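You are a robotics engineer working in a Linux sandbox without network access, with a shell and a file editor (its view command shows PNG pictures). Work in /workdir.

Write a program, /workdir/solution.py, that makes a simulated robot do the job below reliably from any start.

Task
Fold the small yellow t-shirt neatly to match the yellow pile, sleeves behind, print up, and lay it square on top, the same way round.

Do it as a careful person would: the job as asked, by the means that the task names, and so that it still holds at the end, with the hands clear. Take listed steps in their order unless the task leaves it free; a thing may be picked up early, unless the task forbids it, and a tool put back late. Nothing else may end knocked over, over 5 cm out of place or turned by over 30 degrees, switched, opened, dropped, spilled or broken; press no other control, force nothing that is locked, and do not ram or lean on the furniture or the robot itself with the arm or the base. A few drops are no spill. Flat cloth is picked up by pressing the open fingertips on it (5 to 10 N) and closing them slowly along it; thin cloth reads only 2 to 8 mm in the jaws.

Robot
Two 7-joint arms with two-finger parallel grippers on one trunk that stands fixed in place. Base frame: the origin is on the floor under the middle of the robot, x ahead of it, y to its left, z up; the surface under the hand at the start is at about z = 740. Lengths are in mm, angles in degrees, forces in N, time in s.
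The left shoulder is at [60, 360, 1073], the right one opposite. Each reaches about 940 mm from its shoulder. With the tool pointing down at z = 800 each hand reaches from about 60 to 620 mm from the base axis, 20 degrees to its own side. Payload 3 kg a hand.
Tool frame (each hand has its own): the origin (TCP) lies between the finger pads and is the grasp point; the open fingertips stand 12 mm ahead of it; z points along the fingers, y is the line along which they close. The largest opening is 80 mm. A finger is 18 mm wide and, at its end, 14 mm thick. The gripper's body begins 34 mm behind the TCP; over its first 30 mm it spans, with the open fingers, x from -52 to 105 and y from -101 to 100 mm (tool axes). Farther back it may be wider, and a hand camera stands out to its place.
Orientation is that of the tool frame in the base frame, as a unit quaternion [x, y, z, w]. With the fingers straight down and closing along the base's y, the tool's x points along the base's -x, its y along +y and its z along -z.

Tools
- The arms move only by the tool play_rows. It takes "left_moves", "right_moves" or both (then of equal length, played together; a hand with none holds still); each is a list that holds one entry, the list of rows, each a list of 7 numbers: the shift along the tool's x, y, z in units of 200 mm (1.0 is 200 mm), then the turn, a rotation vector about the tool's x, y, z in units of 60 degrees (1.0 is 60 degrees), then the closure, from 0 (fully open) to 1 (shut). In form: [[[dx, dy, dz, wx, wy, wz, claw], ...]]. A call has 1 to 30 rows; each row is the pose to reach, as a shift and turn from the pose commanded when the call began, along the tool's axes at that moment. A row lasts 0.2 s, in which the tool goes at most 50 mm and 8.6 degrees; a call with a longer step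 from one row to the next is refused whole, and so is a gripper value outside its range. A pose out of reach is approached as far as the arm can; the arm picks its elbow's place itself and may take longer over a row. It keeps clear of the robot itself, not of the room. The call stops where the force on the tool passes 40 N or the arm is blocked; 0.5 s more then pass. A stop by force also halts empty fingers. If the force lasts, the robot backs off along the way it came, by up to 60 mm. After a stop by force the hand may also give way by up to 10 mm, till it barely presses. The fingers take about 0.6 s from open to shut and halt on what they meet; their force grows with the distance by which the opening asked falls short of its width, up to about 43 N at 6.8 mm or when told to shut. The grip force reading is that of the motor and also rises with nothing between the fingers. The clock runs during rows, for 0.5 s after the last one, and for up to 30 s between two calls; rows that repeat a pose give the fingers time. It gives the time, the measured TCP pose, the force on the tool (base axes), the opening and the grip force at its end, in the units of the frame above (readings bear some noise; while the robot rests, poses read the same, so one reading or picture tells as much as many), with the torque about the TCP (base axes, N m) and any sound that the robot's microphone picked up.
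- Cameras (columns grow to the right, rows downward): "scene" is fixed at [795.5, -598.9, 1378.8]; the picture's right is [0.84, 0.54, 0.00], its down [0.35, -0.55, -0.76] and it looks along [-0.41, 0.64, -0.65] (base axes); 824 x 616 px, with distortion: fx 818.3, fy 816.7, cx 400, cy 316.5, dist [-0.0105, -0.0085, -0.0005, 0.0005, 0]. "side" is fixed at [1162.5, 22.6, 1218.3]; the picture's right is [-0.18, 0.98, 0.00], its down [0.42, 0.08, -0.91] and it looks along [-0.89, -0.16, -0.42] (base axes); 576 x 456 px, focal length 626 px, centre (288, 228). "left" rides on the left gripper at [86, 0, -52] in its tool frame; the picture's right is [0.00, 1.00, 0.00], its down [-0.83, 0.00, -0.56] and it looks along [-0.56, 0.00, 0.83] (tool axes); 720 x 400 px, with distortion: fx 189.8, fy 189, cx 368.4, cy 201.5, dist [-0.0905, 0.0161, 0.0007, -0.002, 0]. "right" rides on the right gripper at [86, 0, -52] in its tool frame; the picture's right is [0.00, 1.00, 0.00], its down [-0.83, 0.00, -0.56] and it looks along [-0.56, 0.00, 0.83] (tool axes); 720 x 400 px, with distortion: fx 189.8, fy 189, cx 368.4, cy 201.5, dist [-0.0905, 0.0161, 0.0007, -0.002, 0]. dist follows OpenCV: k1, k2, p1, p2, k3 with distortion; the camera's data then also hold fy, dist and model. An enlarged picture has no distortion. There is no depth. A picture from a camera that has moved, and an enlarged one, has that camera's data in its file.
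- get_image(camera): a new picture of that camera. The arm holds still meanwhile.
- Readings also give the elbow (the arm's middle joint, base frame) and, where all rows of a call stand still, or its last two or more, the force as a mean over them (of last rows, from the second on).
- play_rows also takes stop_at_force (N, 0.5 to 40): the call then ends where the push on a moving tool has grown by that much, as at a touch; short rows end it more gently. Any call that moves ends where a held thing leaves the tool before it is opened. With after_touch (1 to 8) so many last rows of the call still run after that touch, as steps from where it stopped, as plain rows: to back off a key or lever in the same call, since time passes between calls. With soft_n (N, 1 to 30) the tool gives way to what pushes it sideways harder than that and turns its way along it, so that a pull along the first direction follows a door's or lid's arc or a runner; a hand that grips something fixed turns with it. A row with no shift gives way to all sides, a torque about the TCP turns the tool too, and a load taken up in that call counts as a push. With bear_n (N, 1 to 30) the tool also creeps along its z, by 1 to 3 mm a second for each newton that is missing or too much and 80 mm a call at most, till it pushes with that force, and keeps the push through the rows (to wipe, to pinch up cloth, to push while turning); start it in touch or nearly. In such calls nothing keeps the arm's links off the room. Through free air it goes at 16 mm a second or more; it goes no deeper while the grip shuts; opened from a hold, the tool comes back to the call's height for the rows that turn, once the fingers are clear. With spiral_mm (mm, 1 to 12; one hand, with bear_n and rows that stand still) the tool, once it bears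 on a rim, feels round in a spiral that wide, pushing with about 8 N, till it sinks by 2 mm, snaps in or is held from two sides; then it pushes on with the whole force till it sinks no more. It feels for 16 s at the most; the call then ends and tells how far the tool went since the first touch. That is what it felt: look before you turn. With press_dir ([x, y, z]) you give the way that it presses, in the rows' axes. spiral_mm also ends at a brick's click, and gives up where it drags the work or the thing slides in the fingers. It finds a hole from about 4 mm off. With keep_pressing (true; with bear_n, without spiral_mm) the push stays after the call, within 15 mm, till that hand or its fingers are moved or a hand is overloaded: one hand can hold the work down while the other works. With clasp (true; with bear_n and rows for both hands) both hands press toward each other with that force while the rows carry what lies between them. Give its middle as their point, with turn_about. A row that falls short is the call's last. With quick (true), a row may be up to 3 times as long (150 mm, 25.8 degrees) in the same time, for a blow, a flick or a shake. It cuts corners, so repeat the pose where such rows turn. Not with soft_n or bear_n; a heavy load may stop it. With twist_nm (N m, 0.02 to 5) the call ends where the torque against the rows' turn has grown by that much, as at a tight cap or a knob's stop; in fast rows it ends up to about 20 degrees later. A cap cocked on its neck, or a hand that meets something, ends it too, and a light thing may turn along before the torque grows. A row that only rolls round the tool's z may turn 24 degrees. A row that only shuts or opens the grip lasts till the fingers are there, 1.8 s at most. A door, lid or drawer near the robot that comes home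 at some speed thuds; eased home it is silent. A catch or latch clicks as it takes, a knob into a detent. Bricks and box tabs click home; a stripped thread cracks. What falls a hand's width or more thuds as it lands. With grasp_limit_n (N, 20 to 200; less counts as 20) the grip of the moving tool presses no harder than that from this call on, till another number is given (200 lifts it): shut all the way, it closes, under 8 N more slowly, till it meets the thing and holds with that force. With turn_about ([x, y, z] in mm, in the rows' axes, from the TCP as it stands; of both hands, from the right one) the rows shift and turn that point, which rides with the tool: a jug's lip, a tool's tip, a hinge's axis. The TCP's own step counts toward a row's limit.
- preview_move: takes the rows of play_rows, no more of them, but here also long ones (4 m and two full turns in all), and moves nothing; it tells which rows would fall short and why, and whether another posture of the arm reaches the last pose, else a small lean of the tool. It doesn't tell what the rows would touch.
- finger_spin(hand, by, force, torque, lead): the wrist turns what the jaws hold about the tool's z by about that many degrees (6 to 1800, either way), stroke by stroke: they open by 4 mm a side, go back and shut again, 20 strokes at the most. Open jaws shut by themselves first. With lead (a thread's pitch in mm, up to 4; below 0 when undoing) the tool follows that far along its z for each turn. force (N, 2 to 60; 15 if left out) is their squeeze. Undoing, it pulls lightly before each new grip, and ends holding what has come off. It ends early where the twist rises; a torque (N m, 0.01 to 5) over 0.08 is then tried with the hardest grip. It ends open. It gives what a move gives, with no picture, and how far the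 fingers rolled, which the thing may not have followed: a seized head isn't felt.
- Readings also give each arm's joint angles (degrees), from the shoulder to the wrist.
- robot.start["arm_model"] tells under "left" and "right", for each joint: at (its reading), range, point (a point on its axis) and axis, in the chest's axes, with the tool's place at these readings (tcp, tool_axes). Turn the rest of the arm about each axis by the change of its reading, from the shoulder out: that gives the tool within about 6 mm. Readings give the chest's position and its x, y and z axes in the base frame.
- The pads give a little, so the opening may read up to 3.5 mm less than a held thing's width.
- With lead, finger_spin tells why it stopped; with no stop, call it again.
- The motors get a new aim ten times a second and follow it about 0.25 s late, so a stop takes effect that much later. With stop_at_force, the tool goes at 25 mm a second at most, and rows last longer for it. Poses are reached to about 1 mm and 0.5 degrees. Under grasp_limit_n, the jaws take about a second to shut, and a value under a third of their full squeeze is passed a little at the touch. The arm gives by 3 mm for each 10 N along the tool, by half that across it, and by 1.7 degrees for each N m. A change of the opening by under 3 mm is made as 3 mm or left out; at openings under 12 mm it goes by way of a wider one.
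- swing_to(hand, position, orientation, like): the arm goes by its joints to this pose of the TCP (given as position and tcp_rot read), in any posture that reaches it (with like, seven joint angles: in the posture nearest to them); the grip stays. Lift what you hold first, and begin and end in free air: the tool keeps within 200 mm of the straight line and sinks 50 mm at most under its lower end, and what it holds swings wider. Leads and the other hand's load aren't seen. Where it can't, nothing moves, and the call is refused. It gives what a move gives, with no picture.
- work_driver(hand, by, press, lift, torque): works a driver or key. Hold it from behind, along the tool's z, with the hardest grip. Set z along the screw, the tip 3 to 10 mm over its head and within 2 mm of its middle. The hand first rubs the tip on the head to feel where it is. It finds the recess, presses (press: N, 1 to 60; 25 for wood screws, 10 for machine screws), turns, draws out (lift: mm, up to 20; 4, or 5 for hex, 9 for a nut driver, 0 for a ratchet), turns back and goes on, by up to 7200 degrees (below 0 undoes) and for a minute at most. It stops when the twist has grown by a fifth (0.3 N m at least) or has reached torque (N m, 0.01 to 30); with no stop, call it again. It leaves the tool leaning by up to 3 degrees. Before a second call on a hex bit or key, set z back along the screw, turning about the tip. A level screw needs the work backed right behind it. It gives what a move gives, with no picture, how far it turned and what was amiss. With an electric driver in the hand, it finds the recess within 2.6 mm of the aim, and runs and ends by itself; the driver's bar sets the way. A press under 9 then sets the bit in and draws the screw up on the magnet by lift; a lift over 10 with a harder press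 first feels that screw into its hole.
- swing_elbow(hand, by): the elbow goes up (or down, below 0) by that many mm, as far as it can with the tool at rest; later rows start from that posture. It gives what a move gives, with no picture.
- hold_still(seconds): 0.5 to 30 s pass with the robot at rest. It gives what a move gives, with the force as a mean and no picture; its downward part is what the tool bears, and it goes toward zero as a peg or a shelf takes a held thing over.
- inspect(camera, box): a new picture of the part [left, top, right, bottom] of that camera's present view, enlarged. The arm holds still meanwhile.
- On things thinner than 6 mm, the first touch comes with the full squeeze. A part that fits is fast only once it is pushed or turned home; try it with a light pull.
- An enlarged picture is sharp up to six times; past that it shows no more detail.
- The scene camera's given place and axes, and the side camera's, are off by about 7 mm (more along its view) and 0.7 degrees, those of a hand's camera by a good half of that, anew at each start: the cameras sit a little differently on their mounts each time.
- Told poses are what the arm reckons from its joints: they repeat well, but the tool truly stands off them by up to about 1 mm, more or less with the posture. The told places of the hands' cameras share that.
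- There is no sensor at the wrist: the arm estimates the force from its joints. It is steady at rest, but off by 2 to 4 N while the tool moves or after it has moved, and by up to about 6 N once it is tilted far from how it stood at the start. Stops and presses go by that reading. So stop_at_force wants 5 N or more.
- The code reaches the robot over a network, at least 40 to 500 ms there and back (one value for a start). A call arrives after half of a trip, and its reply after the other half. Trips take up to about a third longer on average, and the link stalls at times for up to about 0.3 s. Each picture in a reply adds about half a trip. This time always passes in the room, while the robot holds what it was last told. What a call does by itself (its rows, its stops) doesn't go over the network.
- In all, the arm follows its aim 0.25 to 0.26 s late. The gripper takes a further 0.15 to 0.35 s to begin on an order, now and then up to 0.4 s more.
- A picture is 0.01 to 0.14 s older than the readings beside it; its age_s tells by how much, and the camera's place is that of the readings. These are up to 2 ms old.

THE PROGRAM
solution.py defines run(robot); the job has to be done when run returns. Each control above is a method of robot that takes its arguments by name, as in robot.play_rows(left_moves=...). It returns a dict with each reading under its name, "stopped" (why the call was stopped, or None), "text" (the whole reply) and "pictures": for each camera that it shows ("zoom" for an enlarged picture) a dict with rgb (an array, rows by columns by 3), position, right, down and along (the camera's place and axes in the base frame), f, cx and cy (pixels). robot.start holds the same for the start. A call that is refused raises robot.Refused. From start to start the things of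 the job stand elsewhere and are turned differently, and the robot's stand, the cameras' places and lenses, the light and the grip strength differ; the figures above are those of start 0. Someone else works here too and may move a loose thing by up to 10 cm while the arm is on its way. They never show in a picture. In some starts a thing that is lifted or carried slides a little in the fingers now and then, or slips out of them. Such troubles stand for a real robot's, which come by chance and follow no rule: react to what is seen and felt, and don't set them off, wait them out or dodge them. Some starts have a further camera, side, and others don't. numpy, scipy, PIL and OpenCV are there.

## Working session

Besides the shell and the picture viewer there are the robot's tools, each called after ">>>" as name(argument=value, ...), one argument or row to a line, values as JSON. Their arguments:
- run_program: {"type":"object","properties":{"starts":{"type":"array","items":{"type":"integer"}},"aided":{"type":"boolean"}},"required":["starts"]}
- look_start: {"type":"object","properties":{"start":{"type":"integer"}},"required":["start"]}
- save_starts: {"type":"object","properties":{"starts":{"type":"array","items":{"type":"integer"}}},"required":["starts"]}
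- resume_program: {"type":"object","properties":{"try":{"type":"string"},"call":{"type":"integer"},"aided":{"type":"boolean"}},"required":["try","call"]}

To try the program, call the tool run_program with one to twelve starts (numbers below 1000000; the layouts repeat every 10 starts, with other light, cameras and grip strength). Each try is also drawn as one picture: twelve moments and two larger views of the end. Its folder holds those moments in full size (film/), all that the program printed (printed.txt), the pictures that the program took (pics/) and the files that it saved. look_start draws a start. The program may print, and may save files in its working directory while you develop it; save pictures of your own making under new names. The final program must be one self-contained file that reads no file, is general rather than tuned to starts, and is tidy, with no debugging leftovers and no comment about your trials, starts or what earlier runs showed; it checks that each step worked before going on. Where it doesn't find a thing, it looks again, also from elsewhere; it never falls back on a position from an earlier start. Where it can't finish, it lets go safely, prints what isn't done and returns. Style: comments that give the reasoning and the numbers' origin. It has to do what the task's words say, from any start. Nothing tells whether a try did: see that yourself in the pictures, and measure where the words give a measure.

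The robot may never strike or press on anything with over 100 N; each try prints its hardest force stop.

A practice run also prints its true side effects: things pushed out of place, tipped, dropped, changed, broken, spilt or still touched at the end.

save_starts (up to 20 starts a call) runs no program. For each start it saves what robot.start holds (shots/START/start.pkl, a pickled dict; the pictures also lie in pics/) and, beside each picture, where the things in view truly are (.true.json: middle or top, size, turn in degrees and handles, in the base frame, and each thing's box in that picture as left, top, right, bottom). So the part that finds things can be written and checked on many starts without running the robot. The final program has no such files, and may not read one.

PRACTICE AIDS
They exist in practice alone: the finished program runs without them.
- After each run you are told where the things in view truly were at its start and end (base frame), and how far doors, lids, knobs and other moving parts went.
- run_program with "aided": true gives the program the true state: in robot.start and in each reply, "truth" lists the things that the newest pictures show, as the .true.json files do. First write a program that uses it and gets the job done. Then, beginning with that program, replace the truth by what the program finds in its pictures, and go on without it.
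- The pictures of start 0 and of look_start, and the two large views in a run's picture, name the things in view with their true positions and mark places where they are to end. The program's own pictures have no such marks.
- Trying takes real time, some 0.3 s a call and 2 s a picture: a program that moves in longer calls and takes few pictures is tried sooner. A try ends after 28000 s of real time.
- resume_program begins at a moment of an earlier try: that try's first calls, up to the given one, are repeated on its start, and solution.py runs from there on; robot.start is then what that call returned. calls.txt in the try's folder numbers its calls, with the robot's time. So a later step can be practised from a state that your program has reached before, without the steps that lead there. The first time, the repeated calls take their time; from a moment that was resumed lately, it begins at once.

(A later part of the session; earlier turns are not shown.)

```bash
cd /workdir; sed -n 420,800p dev/main.py
```

```text
        return ways

    def swing(self, hand, goal):
        place, bearing = goal[0], deg(goal[0] - SHOULDER[hand])
        yaw = allowed_yaw(hand, place, goal[2].real)
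        try:
            self.reading = self.robot.swing_to(
                hand=hand, position=[place.real, place.imag, TABLE + goal[1].real],
                orientation=Rotation.from_matrix(self.reachable_axes(hand, goal)).as_quat().tolist(),
                like=[-SIDE[hand] * bearing, 0, 0, 125, 0, 55, SIDE[hand] * (yaw - bearing)])
        except self.robot.Refused as refusal:
            log('  SWING REFUSED', refusal)  #D
            return
        self.pose[hand][2] = yaw
        self.take_reading(hand)
        log('  t=%.1f swing' % self.reading['t'], hand, self.reading[hand + '_position'], self.reading[hand + '_joint angles'], self.reading['stopped'])  #D

    def carry(self, stops, apart=0, loose=0):
        """Move both hands with the cloth between them; they turn with the line that joins them.

        Stops have the left hand first.  `apart` leans the wrists away from each other.  The way
        through the first `loose` stops may bend to give the arms room.
        """
        places = np.array([self.place(hand) for hand in HANDS])
        heights, yaws = np.array([self.pose[hand][1:3].real for hand in HANDS]).T
        middle, half = places.mean(), (places[0] - places[1]) / 2
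        ticks, outward = 20 * np.arange(-7, 8), np.array([1, -1])
        shifts, ways, legs = (ticks[:, None] + 1j * ticks).ravel(), {hand: [] for hand in HANDS}, []
        for k, ((left, right), new_heights, lean, gap, speed) in enumerate(stops):
            ratio = (left - right) / 2 / half
            # Short chords, so that the span hardly changes while the pair turns.
            count = int(max(abs(deg(ratio)) / 20, abs((left + right) / 2 - middle) / 140 if k <= loose else 0)) + 1
            for remaining in range(count, 0, -1):
                middle += ((left + right) / 2 - middle) / remaining
                heights = heights + (new_heights - heights) / remaining
                half, yaws = half * ratio ** (1 / count), yaws + deg(ratio) / count
                places, leans = middle + outward * half, lean - apart * outward * unit(half)
                if k < loose or (k == loose > 0 and remaining > 1):
                    cost = aloft_cost(places[:, None] + shifts, heights, leans) + np.abs(shifts) / 40
                    places = places + shifts[cost.argmin()]
                legs.append(speed)
                for hand, *pose in zip(HANDS, places, heights, yaws, leans):
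                    ways[hand].append(to(*pose, gap))
        self.move(legs, **ways)

    def pinch(self, stances, gap, floor=0, fresh=False):
        """Press the open fingertips on the cloth with about 7 N, shut them and lift a little.

        A stance is (place, yaw, lean).  A floor above the table's is felt for.
        """
        for gap in (gap, gap + 14):
            # The fingertips stand 12 ahead of the TCP and are 18 wide.
            touch = {hand: floor + 1 + 12 * cis(abs(lean)).real + 9 * cis(abs(lean)).imag
                     for hand, (_, _, lean) in stances.items()}
            # The hand that is over the table goes first and so makes room for the other.
            goals = {hand: to(stances[hand][0], 150, *stances[hand][1:], gap) if hand in stances else parked(hand)
                     for hand in sorted(HANDS, key=lambda h: (h in stances, SIDE[h] * self.place(h).imag))
                     if hand not in self.holding}
            ways = self.approach(goals, fresh)
            if floor > LAYER:
                self.move(**ways)
                for hand in stances:
                    self.feel_down(hand, touch[hand])
            else:
                for hand in stances:
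                    ways[hand] += [to(height=touch[hand] + above) for above in (44, 8, 0)]
                # At 12 mm a row an unseen thing under the fingers is met with less than 100 N.
                self.move((48, 48, 40, 12, 8), **ways)
            # The arm gives by 0.3 mm for each N.
            level = {hand: self.height(hand) + np.clip(0.3 * (self.reading[hand + '_wrist_force'][2] - 6), -1.3, 8)
                     for hand in stances}
            try:
                self.move(**{hand: [to(height=level[hand]), to(gap=0)] for hand in stances})
            except Mishap:
                # Cloth that bunches under a fingertip needs more room.
                log('WEDGED')  #D
                self.move((1.5,), **{hand: [to(height=self.height(hand) + 3)] for hand in stances})
            self.move((16,), **{hand: [to(height=level[hand] + 15)] for hand in stances})
            self.holding |= {hand for hand in stances if self.has_cloth(hand)}
            stances = {hand: stance for hand, stance in stances.items() if hand not in self.holding}
            if not stances:
                return
            log('EMPTY', stances)  #D
        raise Mishap('the fingers closed on nothing')

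    def rise(self, hand):
        """Way point that clears the things on the table before the hand travels."""
        return to(height=max(self.height(hand), 150))

    def release(self, hand):
        self.move(**{hand: [to(gap=70), self.rise(hand)]})

    def picture(self, hand, places, height):
        """An enlarged picture of these places; the box comes from the camera's stated lens."""
        away = np.asarray(places) - self.place(hand)
        rays = np.column_stack([away.real, away.imag, np.full(len(away), height - self.height(hand))])
        rays = (rays @ self.axes[hand] - CAMERA_AT) @ CAMERA_AXES.T
        rays = rays[:, :2] / np.maximum(rays[:, 2:], 30)
        r2 = np.minimum((rays ** 2).sum(1, keepdims=True), 6)
        pixels = [368, 201] + 190 * rays * (1 - 0.09 * r2 + 0.016 * r2 ** 2)
        box = [*np.clip(pixels.min(0), 0, [680, 360]), *np.clip(pixels.max(0), 40, [720, 400])]
        reply = self.robot.inspect(camera=hand, box=[int(v) for v in box])
        self.truth = ([t for t in reply.get('truth') or [] if 'small' in t['name']] or [None])[0]  #D
        if self.truth: log('   truth', {k: v for k, v in self.truth.items() if k in ('own_corners', 'neck', 'lies_open', 'top_z')})  #D
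        return reply['pictures']['zoom']


# ---------------------------------------------------------------------------- seeing

# Two places by which to take the shirt, the frame in which it lies there (with v toward the
# first place), and how far its outline is off that of a flat shirt.
Edge = namedtuple('Edge', 'places frame flaw')
def band_length(top, cloth, band): return np.ptp(np.percentile(band.local(top.places[(top.redness > 0.14) & cloth & (np.abs(top.places - band.origin) < 70)]).imag, [1, 99])).round()  #D


class Top:
    """A hand camera's picture laid out on a level plane, as seen from straight above."""

    def __init__(self, picture, middle, half, height=4, mm=1.5):
        self.picture, self.height, self.mm, self.corner = picture, height, mm, middle + half * (1 + 1j)
        ticks = mm * np.arange(int(2 * half / mm))
        self.places = self.corner - ticks[:, None] - 1j * ticks
        self.camera, self.camera_height = complex(*picture['position'][:2]), picture['position'][2] - TABLE
        away = self.places - self.camera
        rays = np.dstack([away.real, away.imag, np.full(away.shape, height - self.camera_height)])
        depth = np.maximum(rays @ picture['along'], 1)
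        x, y = rays @ picture['right'] / depth, rays @ picture['down'] / depth
        r2 = np.minimum(x * x + y * y, 7)
        k1, k2 = (0, 0) if picture.get('dist') is None else picture['dist'][:2]
        scale = 1 + k1 * r2 + k2 * r2 ** 2
        column = picture['cx'] + picture['f'] * x * scale - 0.5
        row = picture['cy'] + picture.get('fy', picture['f']) * y * scale - 0.5
        rows, columns = picture['rgb'].shape[:2]
        own_hand = (y > 0.58) | ((y > 0.2) & (np.abs(x) > 0.25) & (np.abs(x) < 0.45 + 1.3 * (y - 0.2)))
        self.seen = (r2 < 6) & ~own_hand & (column > 0) & (column < columns - 1) & (row > 0) & (row < rows - 1)
        rgb = cv2.remap(picture['rgb'], column.astype(np.float32), row.astype(np.float32), cv2.INTER_LINEAR)
        self.draw = rgb.copy()  #D
        self.rgb = cv2.GaussianBlur(rgb.astype(np.float32), (0, 0), 0.8)
        # Colours as shares of the brightness, which shade leaves alone.  The shirt's yellow
        # reads 0.22 and wood under 0.15; in redness the shirt reads 0.06 and its red line 0.24.
        r, g, b = np.moveaxis(self.rgb / (self.rgb.sum(2, keepdims=True) + 20), 2, 0)
        self.redness = (r - g) * (g > b)
        self.yellow = (np.minimum(r, g) - b > 0.177) | (self.redness > 0.2)

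    def index(self, places):
        offset = (self.corner - np.asarray(places)) / self.mm
        return np.array([offset.real, offset.imag])

    def read(self, field, places):
        places = np.asarray(places)
        return ndimage.map_coordinates(np.asarray(field, np.float32), self.index(places.ravel()),
                                       order=1, mode='nearest').reshape(places.shape)

    def outside(self, mask):
        """Distance from a region, below zero within it."""
        return self.mm * (ndimage.distance_transform_edt(~mask) - ndimage.distance_transform_edt(mask))

    def filled(self, corners):
        mask = np.zeros(self.places.shape, np.uint8)
        return cv2.fillPoly(mask, [self.index(corners)[::-1].T.round().astype(np.int32)], 1) > 0

    def blobs(self, mask, least):
        """The connected parts of a region that are larger than `least` mm2, largest first."""
        labels, _ = ndimage.label(mask)
        areas = np.bincount(labels.ravel())[1:] * self.mm ** 2
        return [labels == k + 1 for k in np.argsort(-areas) if areas[k] > least]

    def cloth(self, without=False):
        """The largest piece of yellow cloth with its print, or None."""
        blobs = self.blobs(ndimage.binary_opening(ndimage.binary_fill_holes(self.yellow) & ~np.asarray(without)), 5000)
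        return blobs[0] if blobs else None

    def bands(self, cloth):
        """The print's red lines, each as a frame whose v runs along the lettering."""
        frames, red = [], (self.redness > 0.14) & cloth
        for blob in self.blobs(ndimage.binary_closing(red, iterations=int(6 / self.mm) + 1), 700):
            spots = self.places[blob]
            spread = ((spots - spots.mean()) ** 2).mean()
            frames.append(Frame(spots.mean(), 1j * unit(np.sqrt(spread))))
        return frames

    def outline(self, cloth):
        """The points round a region's rim, and which of them lie on its convex hull."""
        contour = max(cv2.findContours(cloth.astype(np.uint8), cv2.RETR_EXTERNAL, cv2.CHAIN_APPROX_NONE)[0], key=len)
        return self.places[contour[:, 0, 1], contour[:, 0, 0]], np.sort(cv2.convexHull(contour, returnPoints=False)[:, 0])

    def necks(self, cloth):
        """The stretches of the rim that are shaped like the collar between both shoulders."""
        (rim, _), found = self.outline(cloth), []
        model, reach = along_outline(FLAT, 6), int(45 / self.mm)
        model = model[model.real < 17]
        inward = unit(np.roll(rim, -reach) - np.roll(rim, reach)) * 1j
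        inward *= np.sign(np.median(self.read(cloth, rim + 9 * inward)) - 0.5)
        rough = self.read(np.abs(self.outside(cloth)), rim[:, None] + inward[:, None] * model).mean(1)
        for k in np.flatnonzero((rough < 8) & (rough == ndimage.minimum_filter1d(rough, reach, mode='wrap'))):
            frame, misses = self.fit(cloth, model, Frame(rim[k], inward[k]))
            shoulders = np.array([rim[np.abs(rim - frame(z)).argmin()] for z in pair(22 + 122j)])
            # The shoulders bend easily; it is the collar's two points that tell a neck.
            bend = np.polyval(np.polyfit(model.imag, misses, 3), model.imag)
            found.append(Edge(shoulders, frame, np.std(misses - bend) + 0.2 * np.std(bend)))
        return found

    def hems(self, cloth):
        """The straight edges between two corners that have the shirt's body behind them."""
        (rim, hull), found = self.outline(cloth), []
        model, reach = along_outline(FLAT, 10), int(45 / self.mm)
        bend = np.abs(deg((np.roll(rim, -reach) - rim) / (rim - np.roll(rim, reach) + 1e-9)))
        corners = rim[[k for k in np.flatnonzero((bend > 50) & (bend == ndimage.maximum_filter1d(bend, 2 * reach, mode='wrap')))
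                       if np.abs(rim[hull] - rim[k]).min() < 10]]
        for ends in zip(corners, np.roll(corners, -1)):
            if abs(abs(ends[1] - ends[0]) - 2 * HEM_CORNER.imag) < 45:
                axis = 1j * unit(ends[1] - ends[0])
                axis *= np.sign(dot(axis, np.mean(ends) - self.places[cloth].mean()))
                frame, misses = self.fit(cloth, model[model.real > 280], Frame(np.mean(ends) - HEM_CORNER.real * axis, axis))
                log('   hem', np.round(ends), 'flaw', np.abs(misses).mean())  #D
                found.append(Edge(np.array(sorted(ends, key=lambda end: -frame.local(end).imag)), frame, np.abs(misses).mean()))
        return found

    def print_up(self, frame, cloth):
        """Whether some of the print shows where it belongs in this frame."""
        letters = self.filled(frame(mirrored([60 + 65j, 190 + 65j]))) & cloth & (~self.yellow | (self.redness > 0.14))
        return letters.sum() * self.mm ** 2 > 300

    def creases(self, cloth, to_pile):
        """Where a shirt that lies print up is to be pinched for either lengthwise fold.

        Only the neck, the hem and the side by that fold have to lie flat; flaws are 1 at their limits.
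        What lies on the pile can't be made out, which is all right for anything but the fold's two ends.
        """
        found, outside, points = [], self.outside(cloth), along_outline(FLAT, 8)
        neck, hem = (points.real < 22) & (points.imag > -60), (points.real > 400) & (points.imag > 0) & (points.imag < 120)
        seam = (points.real > 195) & (points.real < 370) & (points.imag > 0)
        for band, sign in product(self.bands(cloth | (to_pile < 25))[:2], (1, -1)):
            axis = band.axis * np.sign(dot(band.axis, self.places[cloth].mean() - band.origin))
            frame = Frame(band.origin - BAND * axis, axis, sign)
            for _ in range(2):
                shown = self.read(to_pile, frame(points)) > 10
                frame, _ = self.fit(cloth, points[shown & (neck | hem | seam)], frame)
            if shown[(neck | hem) & (points.imag > 40)].mean() < 0.8:
                continue
            misses, level = self.read(outside, frame(points)), self.read(to_pile, band(pair(50j))).min() > 0
            shift, slant = level * (frame.local(band.origin) - BAND), deg((band.axis / frame.axis) ** 2) / 2
            # A hem that is evenly short, being turned in or rising over the pile, does no harm.
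            lack = np.median(misses[hem & shown])
            flaws = (np.abs(misses[neck & shown]).mean() / 7, np.abs(misses * shown)[seam].max() / 20,
                     np.abs(misses[hem & shown] - lack).max() / 18, abs(lack) / 40, abs(shift.real) / 20, abs(shift.imag) / 20,
                     abs(slant) / (10 if level else 25), abs(frame(BAND) - band.origin) / 50)
            # The fold at the neck goes by the print as well, and the fingers must stay on the hem.
            places = CREASES + [0.5j * shift.imag, -lack]
            log('CREASE', sign, 'shift', shift, 'flaws', np.array(flaws), 'band', band_length(self, cloth | (to_pile < 25), band), 'level', level); self.poly(frame(points[neck | hem | seam]), (255, 0, 255) if sign > 0 else (0, 255, 255)); [self.mark(z, (255, 0, 255) if sign > 0 else (0, 255, 255)) for z in frame(places)]; self.text('%.1f' % max(flaws), sign > 0)  #D
            if self.read(outside, frame(places)).max() < -10:
                found.append(Edge(frame(places), frame, max(flaws)))
        return found

    def fit(self, mask, points, guess):
        """Lay points of an outline on a region's rim; gives their frame and how far outside each is."""
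        outside = self.outside(mask).astype(np.float32)

        def frame(q):
            return Frame(complex(q[0], q[1]), cis(q[2]), guess.sign)

        def misses(q):
            return self.read(outside, frame(q)(points))

        def slopes(q):
            return np.column_stack([misses(q + step / 2) - misses(q - step / 2) for step in np.eye(3)])

        best = least_squares(misses, [guess.origin.real, guess.origin.imag, deg(guess.axis)], slopes,
                             loss='soft_l1', f_scale=4, x_scale=[4, 4, 1], max_nfev=30)
        return frame(best.x), best.fun
    def px(self, p): return tuple(int(round(v)) for v in self.index(p)[::-1])  #D
    def mark(self, p, col=(255, 0, 255), r=3): cv2.circle(self.draw, self.px(p), r, col, -1)  #D
    def poly(self, P, col=(255, 0, 255)): [cv2.line(self.draw, self.px(a), self.px(b), col, 1) for a, b in zip(P, np.roll(P, -1))]  #D
    def text(self, s, k=0): cv2.putText(self.draw, s, (4, len(self.draw) - 8 - 18 * k), 0, .55, (255, 255, 255), 2)  #D


def tip(spots, score):
    """The outermost of a cloth's spots by some score, and the direction from it into the cloth."""
    end = spots[np.argmax(score)]
    return end, unit(spots[np.abs(spots - end) < 45].mean() - end)


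def edges(local, u):
    """Where a cloth, given by its spots in a frame, ends to both sides at one u."""
    across = local.imag[np.abs(local.real - u) < 8]
    if len(across) < 20:
        raise Mishap('the shirt is not where it was laid')
    return np.percentile(across, [0.5, 99.5])


# A folded shirt in one view: by how many mm its outline is off, and where its red line shows.
Sighting = namedtuple('Sighting', 'miss frame band top')


def folded_shirt(top):
    """Find a folded shirt by its red line and its outline."""
    cloth, found = ndimage.binary_fill_holes(top.yellow), [Sighting(np.inf, None, None, top)]
    for band in top.bands(cloth):
        # The print lies toward the fold, which tells the collar's end from the other.
        for axis in (band.axis, -band.axis):
            frame, misses = top.fit(cloth, along_outline(FOLDED, 8), Frame(band.origin - PILE_BAND * axis, axis))
            found.append(Sighting(np.abs(misses).mean() + 0.2 * abs(frame(PILE_BAND) - band.origin), frame, band.origin, top))
    return min(found, key=lambda sighting: sighting.miss)


def pile_height(sightings):
    """The whole number of layers at which views from several places agree on where the red line is."""
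    def spread(height):
        return np.std([band + (top.camera - band) * (height - top.height) / (top.camera_height - top.height)
                       for _, _, band, top in sightings])
    return min(LAYER * np.arange(2, 7), key=spread)


# ---------------------------------------------------------------------------- planning

def laying(half, depth, cut=0, short=0):
    """Stops by which two hands lay down what hangs `depth` below them, sinking as fast as they travel.

    They end at 200 + half and 200 - half, having come along v and dragged it by 60.  Beginning late
    by `cut` crumples that much of the far end, and ending early by `short` that much of the near end.
    """
    grips, way = 200 + np.array([half, -half]) + 60j * (short > 0), depth + 30 - cut
    short += 60 * (short > 0)
    stops = [Stop(grips - 1j * way, np.full(2, depth + 60), speed=48)]
    for remaining, height, speed in ((way, min(depth + 10, way), 25), (max(70, short), max(65, short), 34),
                                     (short, min(65, 28 + short / 2), 25)):
        lean = -1j * np.interp(remaining, [0, 140], [20, 0])
        stops.append(Stop(grips - 1j * remaining, np.full(2, height), lean, 0, speed))
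    return stops


def draping(widths):
    """Stops that lay a shirt on its print by one crease and go back over it, which leaves a strip.

    On the way out the free side is drawn straight, and that fixes where it lies.  On the way back
    the hands keep just slack enough not to drag it, and the new crease rolls along at half their
    speed.  They come down early, so that the flap under them is trailed flat and doesn't buckle.
    """
    out = [Stop(CREASES + 1j * v, np.full(2, height), speed=speed)
           for v, height, speed in ((-335, 390, 45), (-285, 300, 30), (-60, 140, 30), (-165, 155, 30))]
    # A crease ends twice the width from where it would lie flat, and 20 beyond the fingers.
    return out + [Stop(CREASES + 1j * (20 + v - 2 * widths), np.full(2, height), 1j * lean)
                  for v, height, lean in ((95, 80, 14), (50, 48, 20), (0, 36, 20))]


def leaving(stop):
    """Stops that let go and slip the lower fingers out from under the cloth's end."""
    beyond = stop.places - 30 * unit(stop.lean)
    return [stop._replace(gap=44), Stop(beyond, stop.heights + 4, stop.lean, 44), Stop(beyond, np.full(2, 150), 0, 44, 48)]


def either(one, other):
    """The cost of having two ways to go on: that of the better, and a little if the other is barred."""
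    return np.minimum(one, other) + np.minimum(np.maximum(one, other), 12) / 6


def carry_cost(hand, place, height):
    # The reach with as much lean as the height allows, less 20 mm.
    radius, limit = np.abs(place - SHOULDER[hand]), np.interp(height, [15, 100, 330, 560], [810, 855, 900, 860])
    # A leaning hand must keep off the feet of both arms.
    return wall(radius - limit, 12) + wall(345 - radius, 12) + wall(310 - np.abs(place - SHOULDER[OTHER[hand]]), 6)


def clash_cost(places, heights=(15, 15), leans=(0, 0)):
    """The arms want 25 mm between them, and seen from above they must not cross."""
    room = clearance(*zip(places, heights, leans))
    cost = wall(25 - room, 11) + 0.3 * wall(25 - room, 80)
    for hand, own, other in zip(HANDS, places, places[::-1]):
        local = (own - other) * np.conj(unit(other - SHOULDER[OTHER[hand]]))
        cost += wall(np.minimum(-local.real - 60, 60 - SIDE[hand] * local.imag), 15)
    return cost


def aloft_cost(places, heights, leans=(0, 0)):
    return sum(map(carry_cost, HANDS, places, heights)) + clash_cost(places, heights, leans)


# Where and how two hands lay the shirt down; the mark lets a plan that failed be known again.
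Plan = namedtuple('Plan', 'cost hand frame stops mark')
```

```bash
cd /workdir; sed -n 800,1130p dev/main.py
```

```text
class Room:
    """A map of the table and of what stands on it, and what it costs to use its places."""

    def __init__(self, tops, pile, height, earlier=None):
        self.map, self.last_plan, self.failed_plans = tops[0], None, earlier.failed_plans if earlier else []
        bare, seen = [self.bare_table(top, pile) for top in tops], np.sum([top.seen for top in tops], axis=0)
        # What lies off the table's plane shifts from picture to picture, so most must agree.
        agreed = np.sum([b | top.yellow & top.seen for b, top in zip(bare, tops)], axis=0) > 0.7 * seen
        bare, shirt = np.any(bare, axis=0), np.any([top.yellow for top in tops], axis=0)
        surface = self.map.blobs(ndimage.binary_opening(agreed, iterations=3), 0)[0]
        # A shirt that lies spread out can hide a whole end of the table, which doesn't move.
        spots = np.concatenate([self.map.places[surface], pile(FOLDED), earlier.corners if earlier else []])
        self.corners = convex_hull(spots)
        table = self.map.filled(self.corners)
        # A thing is what no picture shows as bare table, save the shirts and their shadows.
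        things = table & (seen > 0) & ~bare
        things = ndimage.binary_opening(things & (self.map.outside(shirt) > 25), iterations=2)
        self.to_edge, self.to_things = -self.map.outside(table), self.map.outside(things)
        self.pile_height = height
        self.put_pile(pile)

    @staticmethod
    def bare_table(top, pile):
        """What has the colour that prevails round the pile, at 0.55 to 1.35 times its brightness."""
        colour = np.median(top.rgb[top.seen & ~top.yellow & (np.abs(top.places - pile(-100 - 200j)) < 260)], axis=0)
        ratio = np.log((top.rgb + 5) / (colour + 5))
        return top.seen & (np.ptp(ratio, axis=2) < 0.09) & (ratio.mean(2) > -0.6) & (ratio.mean(2) < 0.3)

    def put_pile(self, pile):
        self.pile = pile
        self.to_pile = to_pile = self.map.outside(self.map.filled(pile(FOLDED * 1.09)))
        # Cloth may at need hang over the edge or touch the pile, but must keep off other things.
        self.for_cloth = [np.logaddexp(0, depth) for depth in
                          ((5 - self.to_edge) / 12, (15 - to_pile) / 10, (20 - self.to_things) / 12)]
        # Fingers reach 45 from the TCP; the hand's body clears the pile, but not taller things.
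        self.for_hand = (wall(35 - self.to_edge, 15) + wall(50 - to_pile, 12) + 0.5 / (1 + wall(to_pile - 100, 15))
                         + wall(85 - self.to_things, 18))

    def cloth_cost(self, frame, outline, care=1):
        """For a piece of cloth lying in a frame; `care` weighs its lying on the pile."""
        points = along_outline(outline, 90)
        places = np.array([frame(z) for z in np.append(points, (points[::3] + points.mean()) / 2)])
        overhang, on_pile, on_things = (self.map.read(field, places) for field in self.for_cloth)
        overlap = care * on_pile + 2.5 * on_things
        return 4 * overhang.mean(0) + 4 * overlap.mean(0) + 0.5 * overlap.max(0)

    def low_cost(self, place):
        return self.map.read(self.for_hand, place)

    def off_pile(self, place):
        """The place, shifted by up to 30 so that open fingers come down beside the pile."""
        slope = sum(step * self.map.read(self.to_pile, place + step) for step in (8, 8j, -8, -8j))
        return place + unit(slope) * np.clip(45 - self.map.read(self.to_pile, place), 0, 30)

    def pile_cost(self, place, yaw, lean):
        """For the fingers or the rim of the hand's body, 47 above their tips, coming down on the pile."""
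        total, tilt = 0, cis(np.abs(lean))
        for offset, rise in [(z, 0) for z in (42j, -42j)] + [(z, 47) for z in (100j, -100j, 30 + 90j, 30 - 90j, 52, -105)]:
            offset = offset * cis(yaw)
            height = rise and rise * tilt.real + dot(offset, unit(lean)) * tilt.imag
            total += (np.clip(1 - self.map.read(self.to_pile, place + offset) / 12, 0, 2)
                      * np.clip((self.pile_height + 2 - height) / 5, 0, 1))
        return total

    def pinch_cost(self, hand, place, closing=None):
        """A hand can lean out to reach 70 farther, but only about the line along which it closes."""
        away = place - SHOULDER[hand]
        share = 0.7 if closing is None else np.abs((unit(away) / closing).imag)
        return wall(np.abs(away) - 770 - 65 * share, 12) + wall(345 - np.abs(away), 12) + self.low_cost(place)

    def pair_cost(self, places, closing=None):
        return sum(self.pinch_cost(hand, place, closing) for hand, place in zip(HANDS, places)) + clash_cost(places)

    def waist_leans(self, places):
        """Two hands close together lean apart with their cameras outward, 105 from the fingers.

        A camera is 50 above the fingertips, so that over the pile its hand has to stand upright.
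        """
        upright, leans = np.degrees((47 - self.pile_height) / 105), []
        for hand, place in zip(HANDS, places):
            inward = -SIDE[hand] * unit(places[0] - places[1])
            leans.append(inward * np.interp(self.map.read(self.to_pile, place - 105 * inward), [15, 45], [upright, APART]))
        return leans

    def waist_cost(self, places):
        leans = self.waist_leans(places)
        return clash_cost(places, leans=leans) + sum(
            wall(overstretch(hand, place, 15, lean) + 8, 12) + spin(hand, place, lean) / 4 + self.low_cost(place)
            for hand, place, lean in zip(HANDS, places, leans))

    def way_cost(self, frame, hand, stops):
        """For stops given in a frame, with this hand's place first."""
        total, order = 0, slice(None, None, SIDE[hand])
        for stop in stops:
            places, heights = [frame(z) for z in stop.places[order]], stop.heights[order]
            total += aloft_cost(places, heights, [frame.way(lean) for lean in np.full(2, stop.lean)[order]])
            total += sum(self.low_cost(place) for place, height in zip(places, heights) if height < 70)
        return total

    def cheapest(self, kind, cost):
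        """The place and direction with the least cost: a coarse search, then a fine one round it.

        Plans like one that has ended in a mishap cost more, so that it isn't simply repeated.
        """
        grid = self.map.places[::6, ::6][self.to_edge[::6, ::6] > -60]
        places, directions = grid[np.abs(grid - 60) < 950], cis(np.arange(0, 360, 12))
        for _ in range(2):
            places, directions = (a.ravel() for a in np.meshgrid(places, directions))
            costs = cost(places, directions) + sum(
                1.5 * np.exp(-np.abs(places - place) / 100 - 3 * np.abs(directions - direction))
                for failed, place, direction in self.failed_plans if failed == kind)
            place, direction = places[costs.argmin()], directions[costs.argmin()]
            ticks = np.arange(-36, 37, 6)
            places, directions = place + ticks[:, None] + 1j * ticks, direction * cis(np.arange(-12, 13, 2))
        return float(costs.min()), place, direction

    def plan_trail(self, hand, start):
        """Where one hand ends trailing the shirt, and which way, for the other to take its tail."""
        other, order = OTHER[hand], slice(None, None, SIDE[hand])

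        def cost(end, way):
            total = carry_cost(hand, end - 535 * way, 520) + carry_cost(hand, end - 270 * way, 270) + carry_cost(hand, end, 90)
            total += np.minimum(self.low_cost(end - 30 * way), 2) + 0.001 * np.abs(end - 535 * way - start)
            total += self.cloth_cost(Frame(end, -way), mirrored([80 + 50j, 490 + 50j]))
            total += np.minimum(*[self.pinch_cost(h, end - 230 * way) for h in HANDS]) / 2
            for tail in (end - 370 * way, end - 440 * way):
                total += self.pinch_cost(other, tail) / 2
            return total + clash_cost((end, end - 370 * way)[order], (90, 150)[order])
        total, *plan = self.cheapest(hand, cost)
        self.last_plan = (hand, *plan)
        log('trail', hand, total, plan[0], deg(plan[1]))  #D
        return plan

    def plan(self, name, hand, sign, cost, stops):
        """The plan with the frame of the least cost; the search turns it about the shirt's middle."""
        kind = name, hand, sign
        total, place, axis = self.cheapest(kind, lambda place, axis: cost(Frame(place - 200 * axis, axis, sign)))
        return Plan(total, hand, Frame(place - 200 * axis, axis, sign), stops, (kind, place, axis))

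    def plan_lay(self, name, hand, signs, half, shape, care, sequel, savings):
        """Where to lay down a shape that hangs from 200 + half, in this hand, and 200 - half.

        `sequel` gives the cost of what comes next, from the frame in which it will lie and whether
        its near end will be flat.  Where room is scarce, a saving (cut, short) shortens the way.
        """
        depth, plans = -shape.imag.min(), []
        for cut, short in savings:
            penalty, stops = cut / 30 + short / 40, laying(half, depth, cut, short)
            if plans and min(plan.cost for plan in plans) < penalty + 2:
                break

            def cost(frame):
                return (penalty + self.cloth_cost(frame, clipped(shape, cut - depth, 30 - short), care)
                        + self.way_cost(frame, hand, [stops[0], stops[-1]]) + sequel(frame, not short))
            plans += [self.plan(name, hand, sign, cost, stops) for sign in signs]
        log('  plans', name, hand, signs, [round(p.cost, 1) for p in plans])  #D
        return min(plans, key=lambda plan: plan.cost)

    def taking_cost(self, frame, hand, places, closing=None):
        """For pinching two places of a frame, the first of them with this hand."""
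        return self.pair_cost([frame(z) for z in places[::SIDE[hand]]], closing)

    def plan_ends(self, length):
        """Where to lay a shirt that hangs from its longest stretch.

        Its shoulders will lie aslant, one way or the other, or else its hem will lie at the far
        end.  To miss one of these costs no more than a new try.
        """
        def sequel(frame, _):
            return sum(np.minimum(np.minimum(*[self.taking_cost(frame, hand, places) for hand in HANDS]), 3 * FEASIBLE) / 2
                       for places in 200 + np.array([[180 - 110j, -255j], [-180 - 110j, -255j], [135 - 295j, -135 - 295j]]))
        half = 0.48 * min(length, 460)
        shape = 200 + np.array([-half, half, 145 - 310j, -145 - 310j])
        return self.plan_lay('ends', 'left', [1, -1], half, shape, 1, sequel, [(0, 0), (70, 0)])

    def going_on_by_hem(self, shirt, print_up):
        """The cost of taking a shirt that lies in this frame by its hem, and how much dearer than
        elsewhere it then is to lay it print up.
        """
        extra = {hand: self.plan_flat('hem', hand, not print_up).cost for hand in HANDS}
        return np.minimum(*[self.taking_cost(shirt, hand, pair(HEM_CORNER - 14 - 14j)) + extra[hand] - min(extra.values())
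                            for hand in HANDS]) + 1.5 * (not print_up)

    def going_on_by_crease(self, shirt):
        """Likewise for taking it by a crease, whose ends have to be seen, and draping it."""
        extra, costs = {(hand, sign): self.plan_drape(hand, -sign).cost for hand in HANDS for sign in (1, -1)}, []
        for sign in (1, -1):
            side = Frame(shirt.origin, shirt.axis, sign)
            ends = sum(self.cloth_cost(side, np.array(end)) for end in ([COLLAR, SHOULDER_SEAM], [402 + 40j, HEM_CORNER]))
            costs.append(ends / 2 - min(extra.values()) + np.minimum(
                *[self.taking_cost(side, hand, CREASES, 1j * side.axis) + extra[hand, sign] for hand in HANDS]))
        return either(*costs)

    @lru_cache
    def plan_flat(self, end, hand, turn_over, print_up=True):
        """Where to lay a shirt that hangs from one end, with this hand at +v."""
        way = 1j if end == 'hem' else -1j

        def sequel(frame, whole):
            shirt = Frame(frame(200 - way * GRIPS[end].real), frame.way(way))
            by_crease = self.going_on_by_crease(shirt) if whole and print_up else np.inf
            if end == 'hem':
                return by_crease
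            return either(self.going_on_by_hem(shirt, print_up) + self.cloth_cost(shirt, mirrored([310 + 140j, HEM_CORNER])),
                          by_crease + 2 + 3 * turn_over)
        # The grip at +v comes to 200 + half at the neck and to 200 - half at the hem.
        return self.plan_lay(end, hand if end == 'neck' else OTHER[hand], [-1 if turn_over else 1], GRIPS[end].imag,
                             200 + way * (FLAT - GRIPS[end].real), 0.4, sequel,
                             [(0, 0), (0, 30), (0, 90)] if end == 'neck' else [(0, 0), (25, 0)])

    @lru_cache
    def plan_drape(self, hand, sign):
        """Where to drape a shirt into a strip that the hands can then take across its middle."""
        stops, middle = draping(2 * CREASES.imag), -2j * crease_at(WAIST)

        def cost(frame):
            return (self.way_cost(frame, hand, [stops[0], stops[2], stops[-1]])
                    + self.cloth_cost(frame, middle + mirrored([-10 + 85j, 400 + 80j]), 4)
                    + self.waist_cost([frame(WAIST + middle) + side * 60j * frame.axis for side in (-1, 1)]))
        return self.plan('drape', hand, sign, cost, stops)

    def avoid_last_plan(self):
        self.failed_plans += [self.last_plan] * bool(self.last_plan)
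        self.plan_flat.cache_clear()
        self.plan_drape.cache_clear()


# ---------------------------------------------------------------------------- the job

class Job:
    def __init__(self, robot):
        self.robot, self.arms = robot, Arms(robot)
        self.room, self.shirt, self.let_go_at, self.pile_covered = None, None, [], False
        # What the shirt was last laid down by, which way its hem should lie since, and how many
        # lays and mishaps there have been since it was opened out.
        self.laid_by, self.hemward, self.setbacks = None, 0, 0
        # Whether the print may be up though it doesn't show, as when the top is folded over.
        self.unseen_print = [False]

    # -- looking

    def snap(self, hand, target, half, height=4):
        picture = self.arms.picture(hand, target + half * cis(np.arange(0, 360, 30)), height)
        top = Top(picture, target, half + 60, height, 1.5 if half > 200 else 1)
        if self.arms.truth: [top.mark(complex(*c[:2]), col) for c, col in zip(self.arms.truth['own_corners'] + [self.arms.truth['neck']], [(255, 0, 0)] * 2 + [(0, 0, 255)] * 2 + [(0, 255, 0)])]  #D
        return top

    def look(self, target, half, camera_height, height=4, hand=None):
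        """Look with the nearer hand, while the other one keeps out of the picture."""
        hand = hand or min(HANDS, key=lambda h: abs(target - SHOULDER[h]))
        self.arms.move(**self.arms.approach({OTHER[hand]: parked(OTHER[hand]), hand: viewing(hand, target, camera_height)}))
        return self.snap(hand, target, half, height)

    def to_pile(self, top):
        """Distance from the part of a view that the pile covers, from its foot to its top."""
        foot = self.room.pile(FOLDED)
        scale = (top.camera_height - top.height) / (top.camera_height - self.room.pile_height)
        return top.outside(top.filled(convex_hull(np.append(foot, top.camera + scale * (foot - top.camera)))))

    def pile_has_moved(self, top):
        """Whether a good part of its top, beside the print, is no longer yellow cloth."""
        rise = (self.room.pile_height - 5 - top.height) / (top.camera_height - top.height)
        local = self.room.pile.local(top.places + rise * (top.camera - top.places))
        plain = (np.abs(local.real) < PILE_LENGTH / 2 - 15) & (np.abs(local.imag) < PILE_WIDTH / 2 - 12)
        plain &= ((np.abs(local.imag) > 64) | (local.real < -45)) & top.seen
        self._miss = (plain & ~ndimage.binary_fill_holes(top.yellow)).sum() * top.mm ** 2  #D
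        return (plain & ~ndimage.binary_fill_holes(top.yellow)).sum() * top.mm ** 2 > 1500

    def shirt_in(self, top):
        # A hand that holds the shirt may hide the pile, and right after a survey there is no news.
        if self.room.last_plan and not self.arms.holding and self.pile_has_moved(top):
            save('moved', top.draw)  #D
            raise Mishap('the pile has been moved')
        # The pile's lower shirts stick out by up to 25, so that near it only what joins the shirt counts.
        to_pile = self.to_pile(top)
        core = top.cloth(without=to_pile < 25)
        if core is None:
            save('lost', top.draw)  #D
            raise Lost('the shirt is not where it was expected')
        cloth = top.cloth(without=(to_pile < 4) | (top.outside(core) > 22))
        self.shirt = top.places[cloth].mean()
        return cloth

    def find_pile(self, near, height):
        """Look straight down on the pile; its top shirt is widest halfway up its thickness.

        Where the shirt lies on it or against it, the pile is taken to be where it was last seen.
        """
        sighting = folded_shirt(self.look(near, 190, 400, height - LAYER / 2))
        if sighting.frame: log('pile', sighting.frame.origin, deg(sighting.frame.axis), sighting.miss, height); sighting.top.poly(sighting.frame(FOLDED)); save('pile', sighting.top.draw)  #D
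        if sighting.miss < 9:
            return sighting.frame
        if not self.room:
            raise Mishap('the pile is not to be seen')
        return self.room.pile

    def survey(self, shift):
        """Map the table from both hands' cameras, and find the pile and the shirt."""
        arms, room, pictures = self.arms, self.room, []
        for target in (480, 760):
            order = sorted(HANDS, key=lambda hand: SIDE[hand] * arms.place(hand).imag)
            arms.move(**arms.approach({hand: viewing(hand, target + shift + 250j * SIDE[hand], 520) for hand in order}))
            pictures += [self.robot.get_image(camera=hand)['pictures'][hand] for hand in HANDS]
        sightings = [folded_shirt(Top(p, 550, 600, 2 * LAYER, 2.5)) for p in pictures]
        log('survey', np.array([s.miss for s in sightings]))  #D
        sightings = sorted((s for s in sightings if s.miss < 14), key=lambda s: s.miss)
        if sightings:
            height = room.pile_height if room else pile_height(sightings)
            pile = self.find_pile(sightings[0].frame.origin, height)
        elif room:
            pile, height, self.pile_covered = room.pile, room.pile_height, True
        else:
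            raise Mishap('the pile is not to be seen')
        self.room = Room([Top(p, 650 + 150j, 850, 0, 5) for p in pictures], pile, height, room)
        m = self.room.map; m.draw[self.room.to_things < 0] = (255, 0, 0); m.draw[abs(self.room.to_edge) < 6] = (0, 255, 0); m.poly(pile(FOLDED)); save('room', m.draw)  #D
        found = []
        for top in (Top(p, 600, 700, 30, 4) for p in pictures):
            cloth = top.cloth(without=(self.to_pile(top) < 25) | (self.room.map.read(self.room.to_edge, top.places) < -100))
            if cloth is not None:
                found.append(top.places[cloth].mean())
        self.shirt = complex(np.median(np.real(found)), np.median(np.imag(found))) if found else pile.origin

    # -- handling

    def stance(self, hand, place, closing, slack=0, turn=0, lean=0):
        """Yaw and lean for a pinch that closes within `slack` degrees of a direction.

        Both fingertips must touch, so the hand leans about the closing line only: by 18
        degrees with the camera going down, by 35 with it going up.  `turn` is still to come.
        """
```

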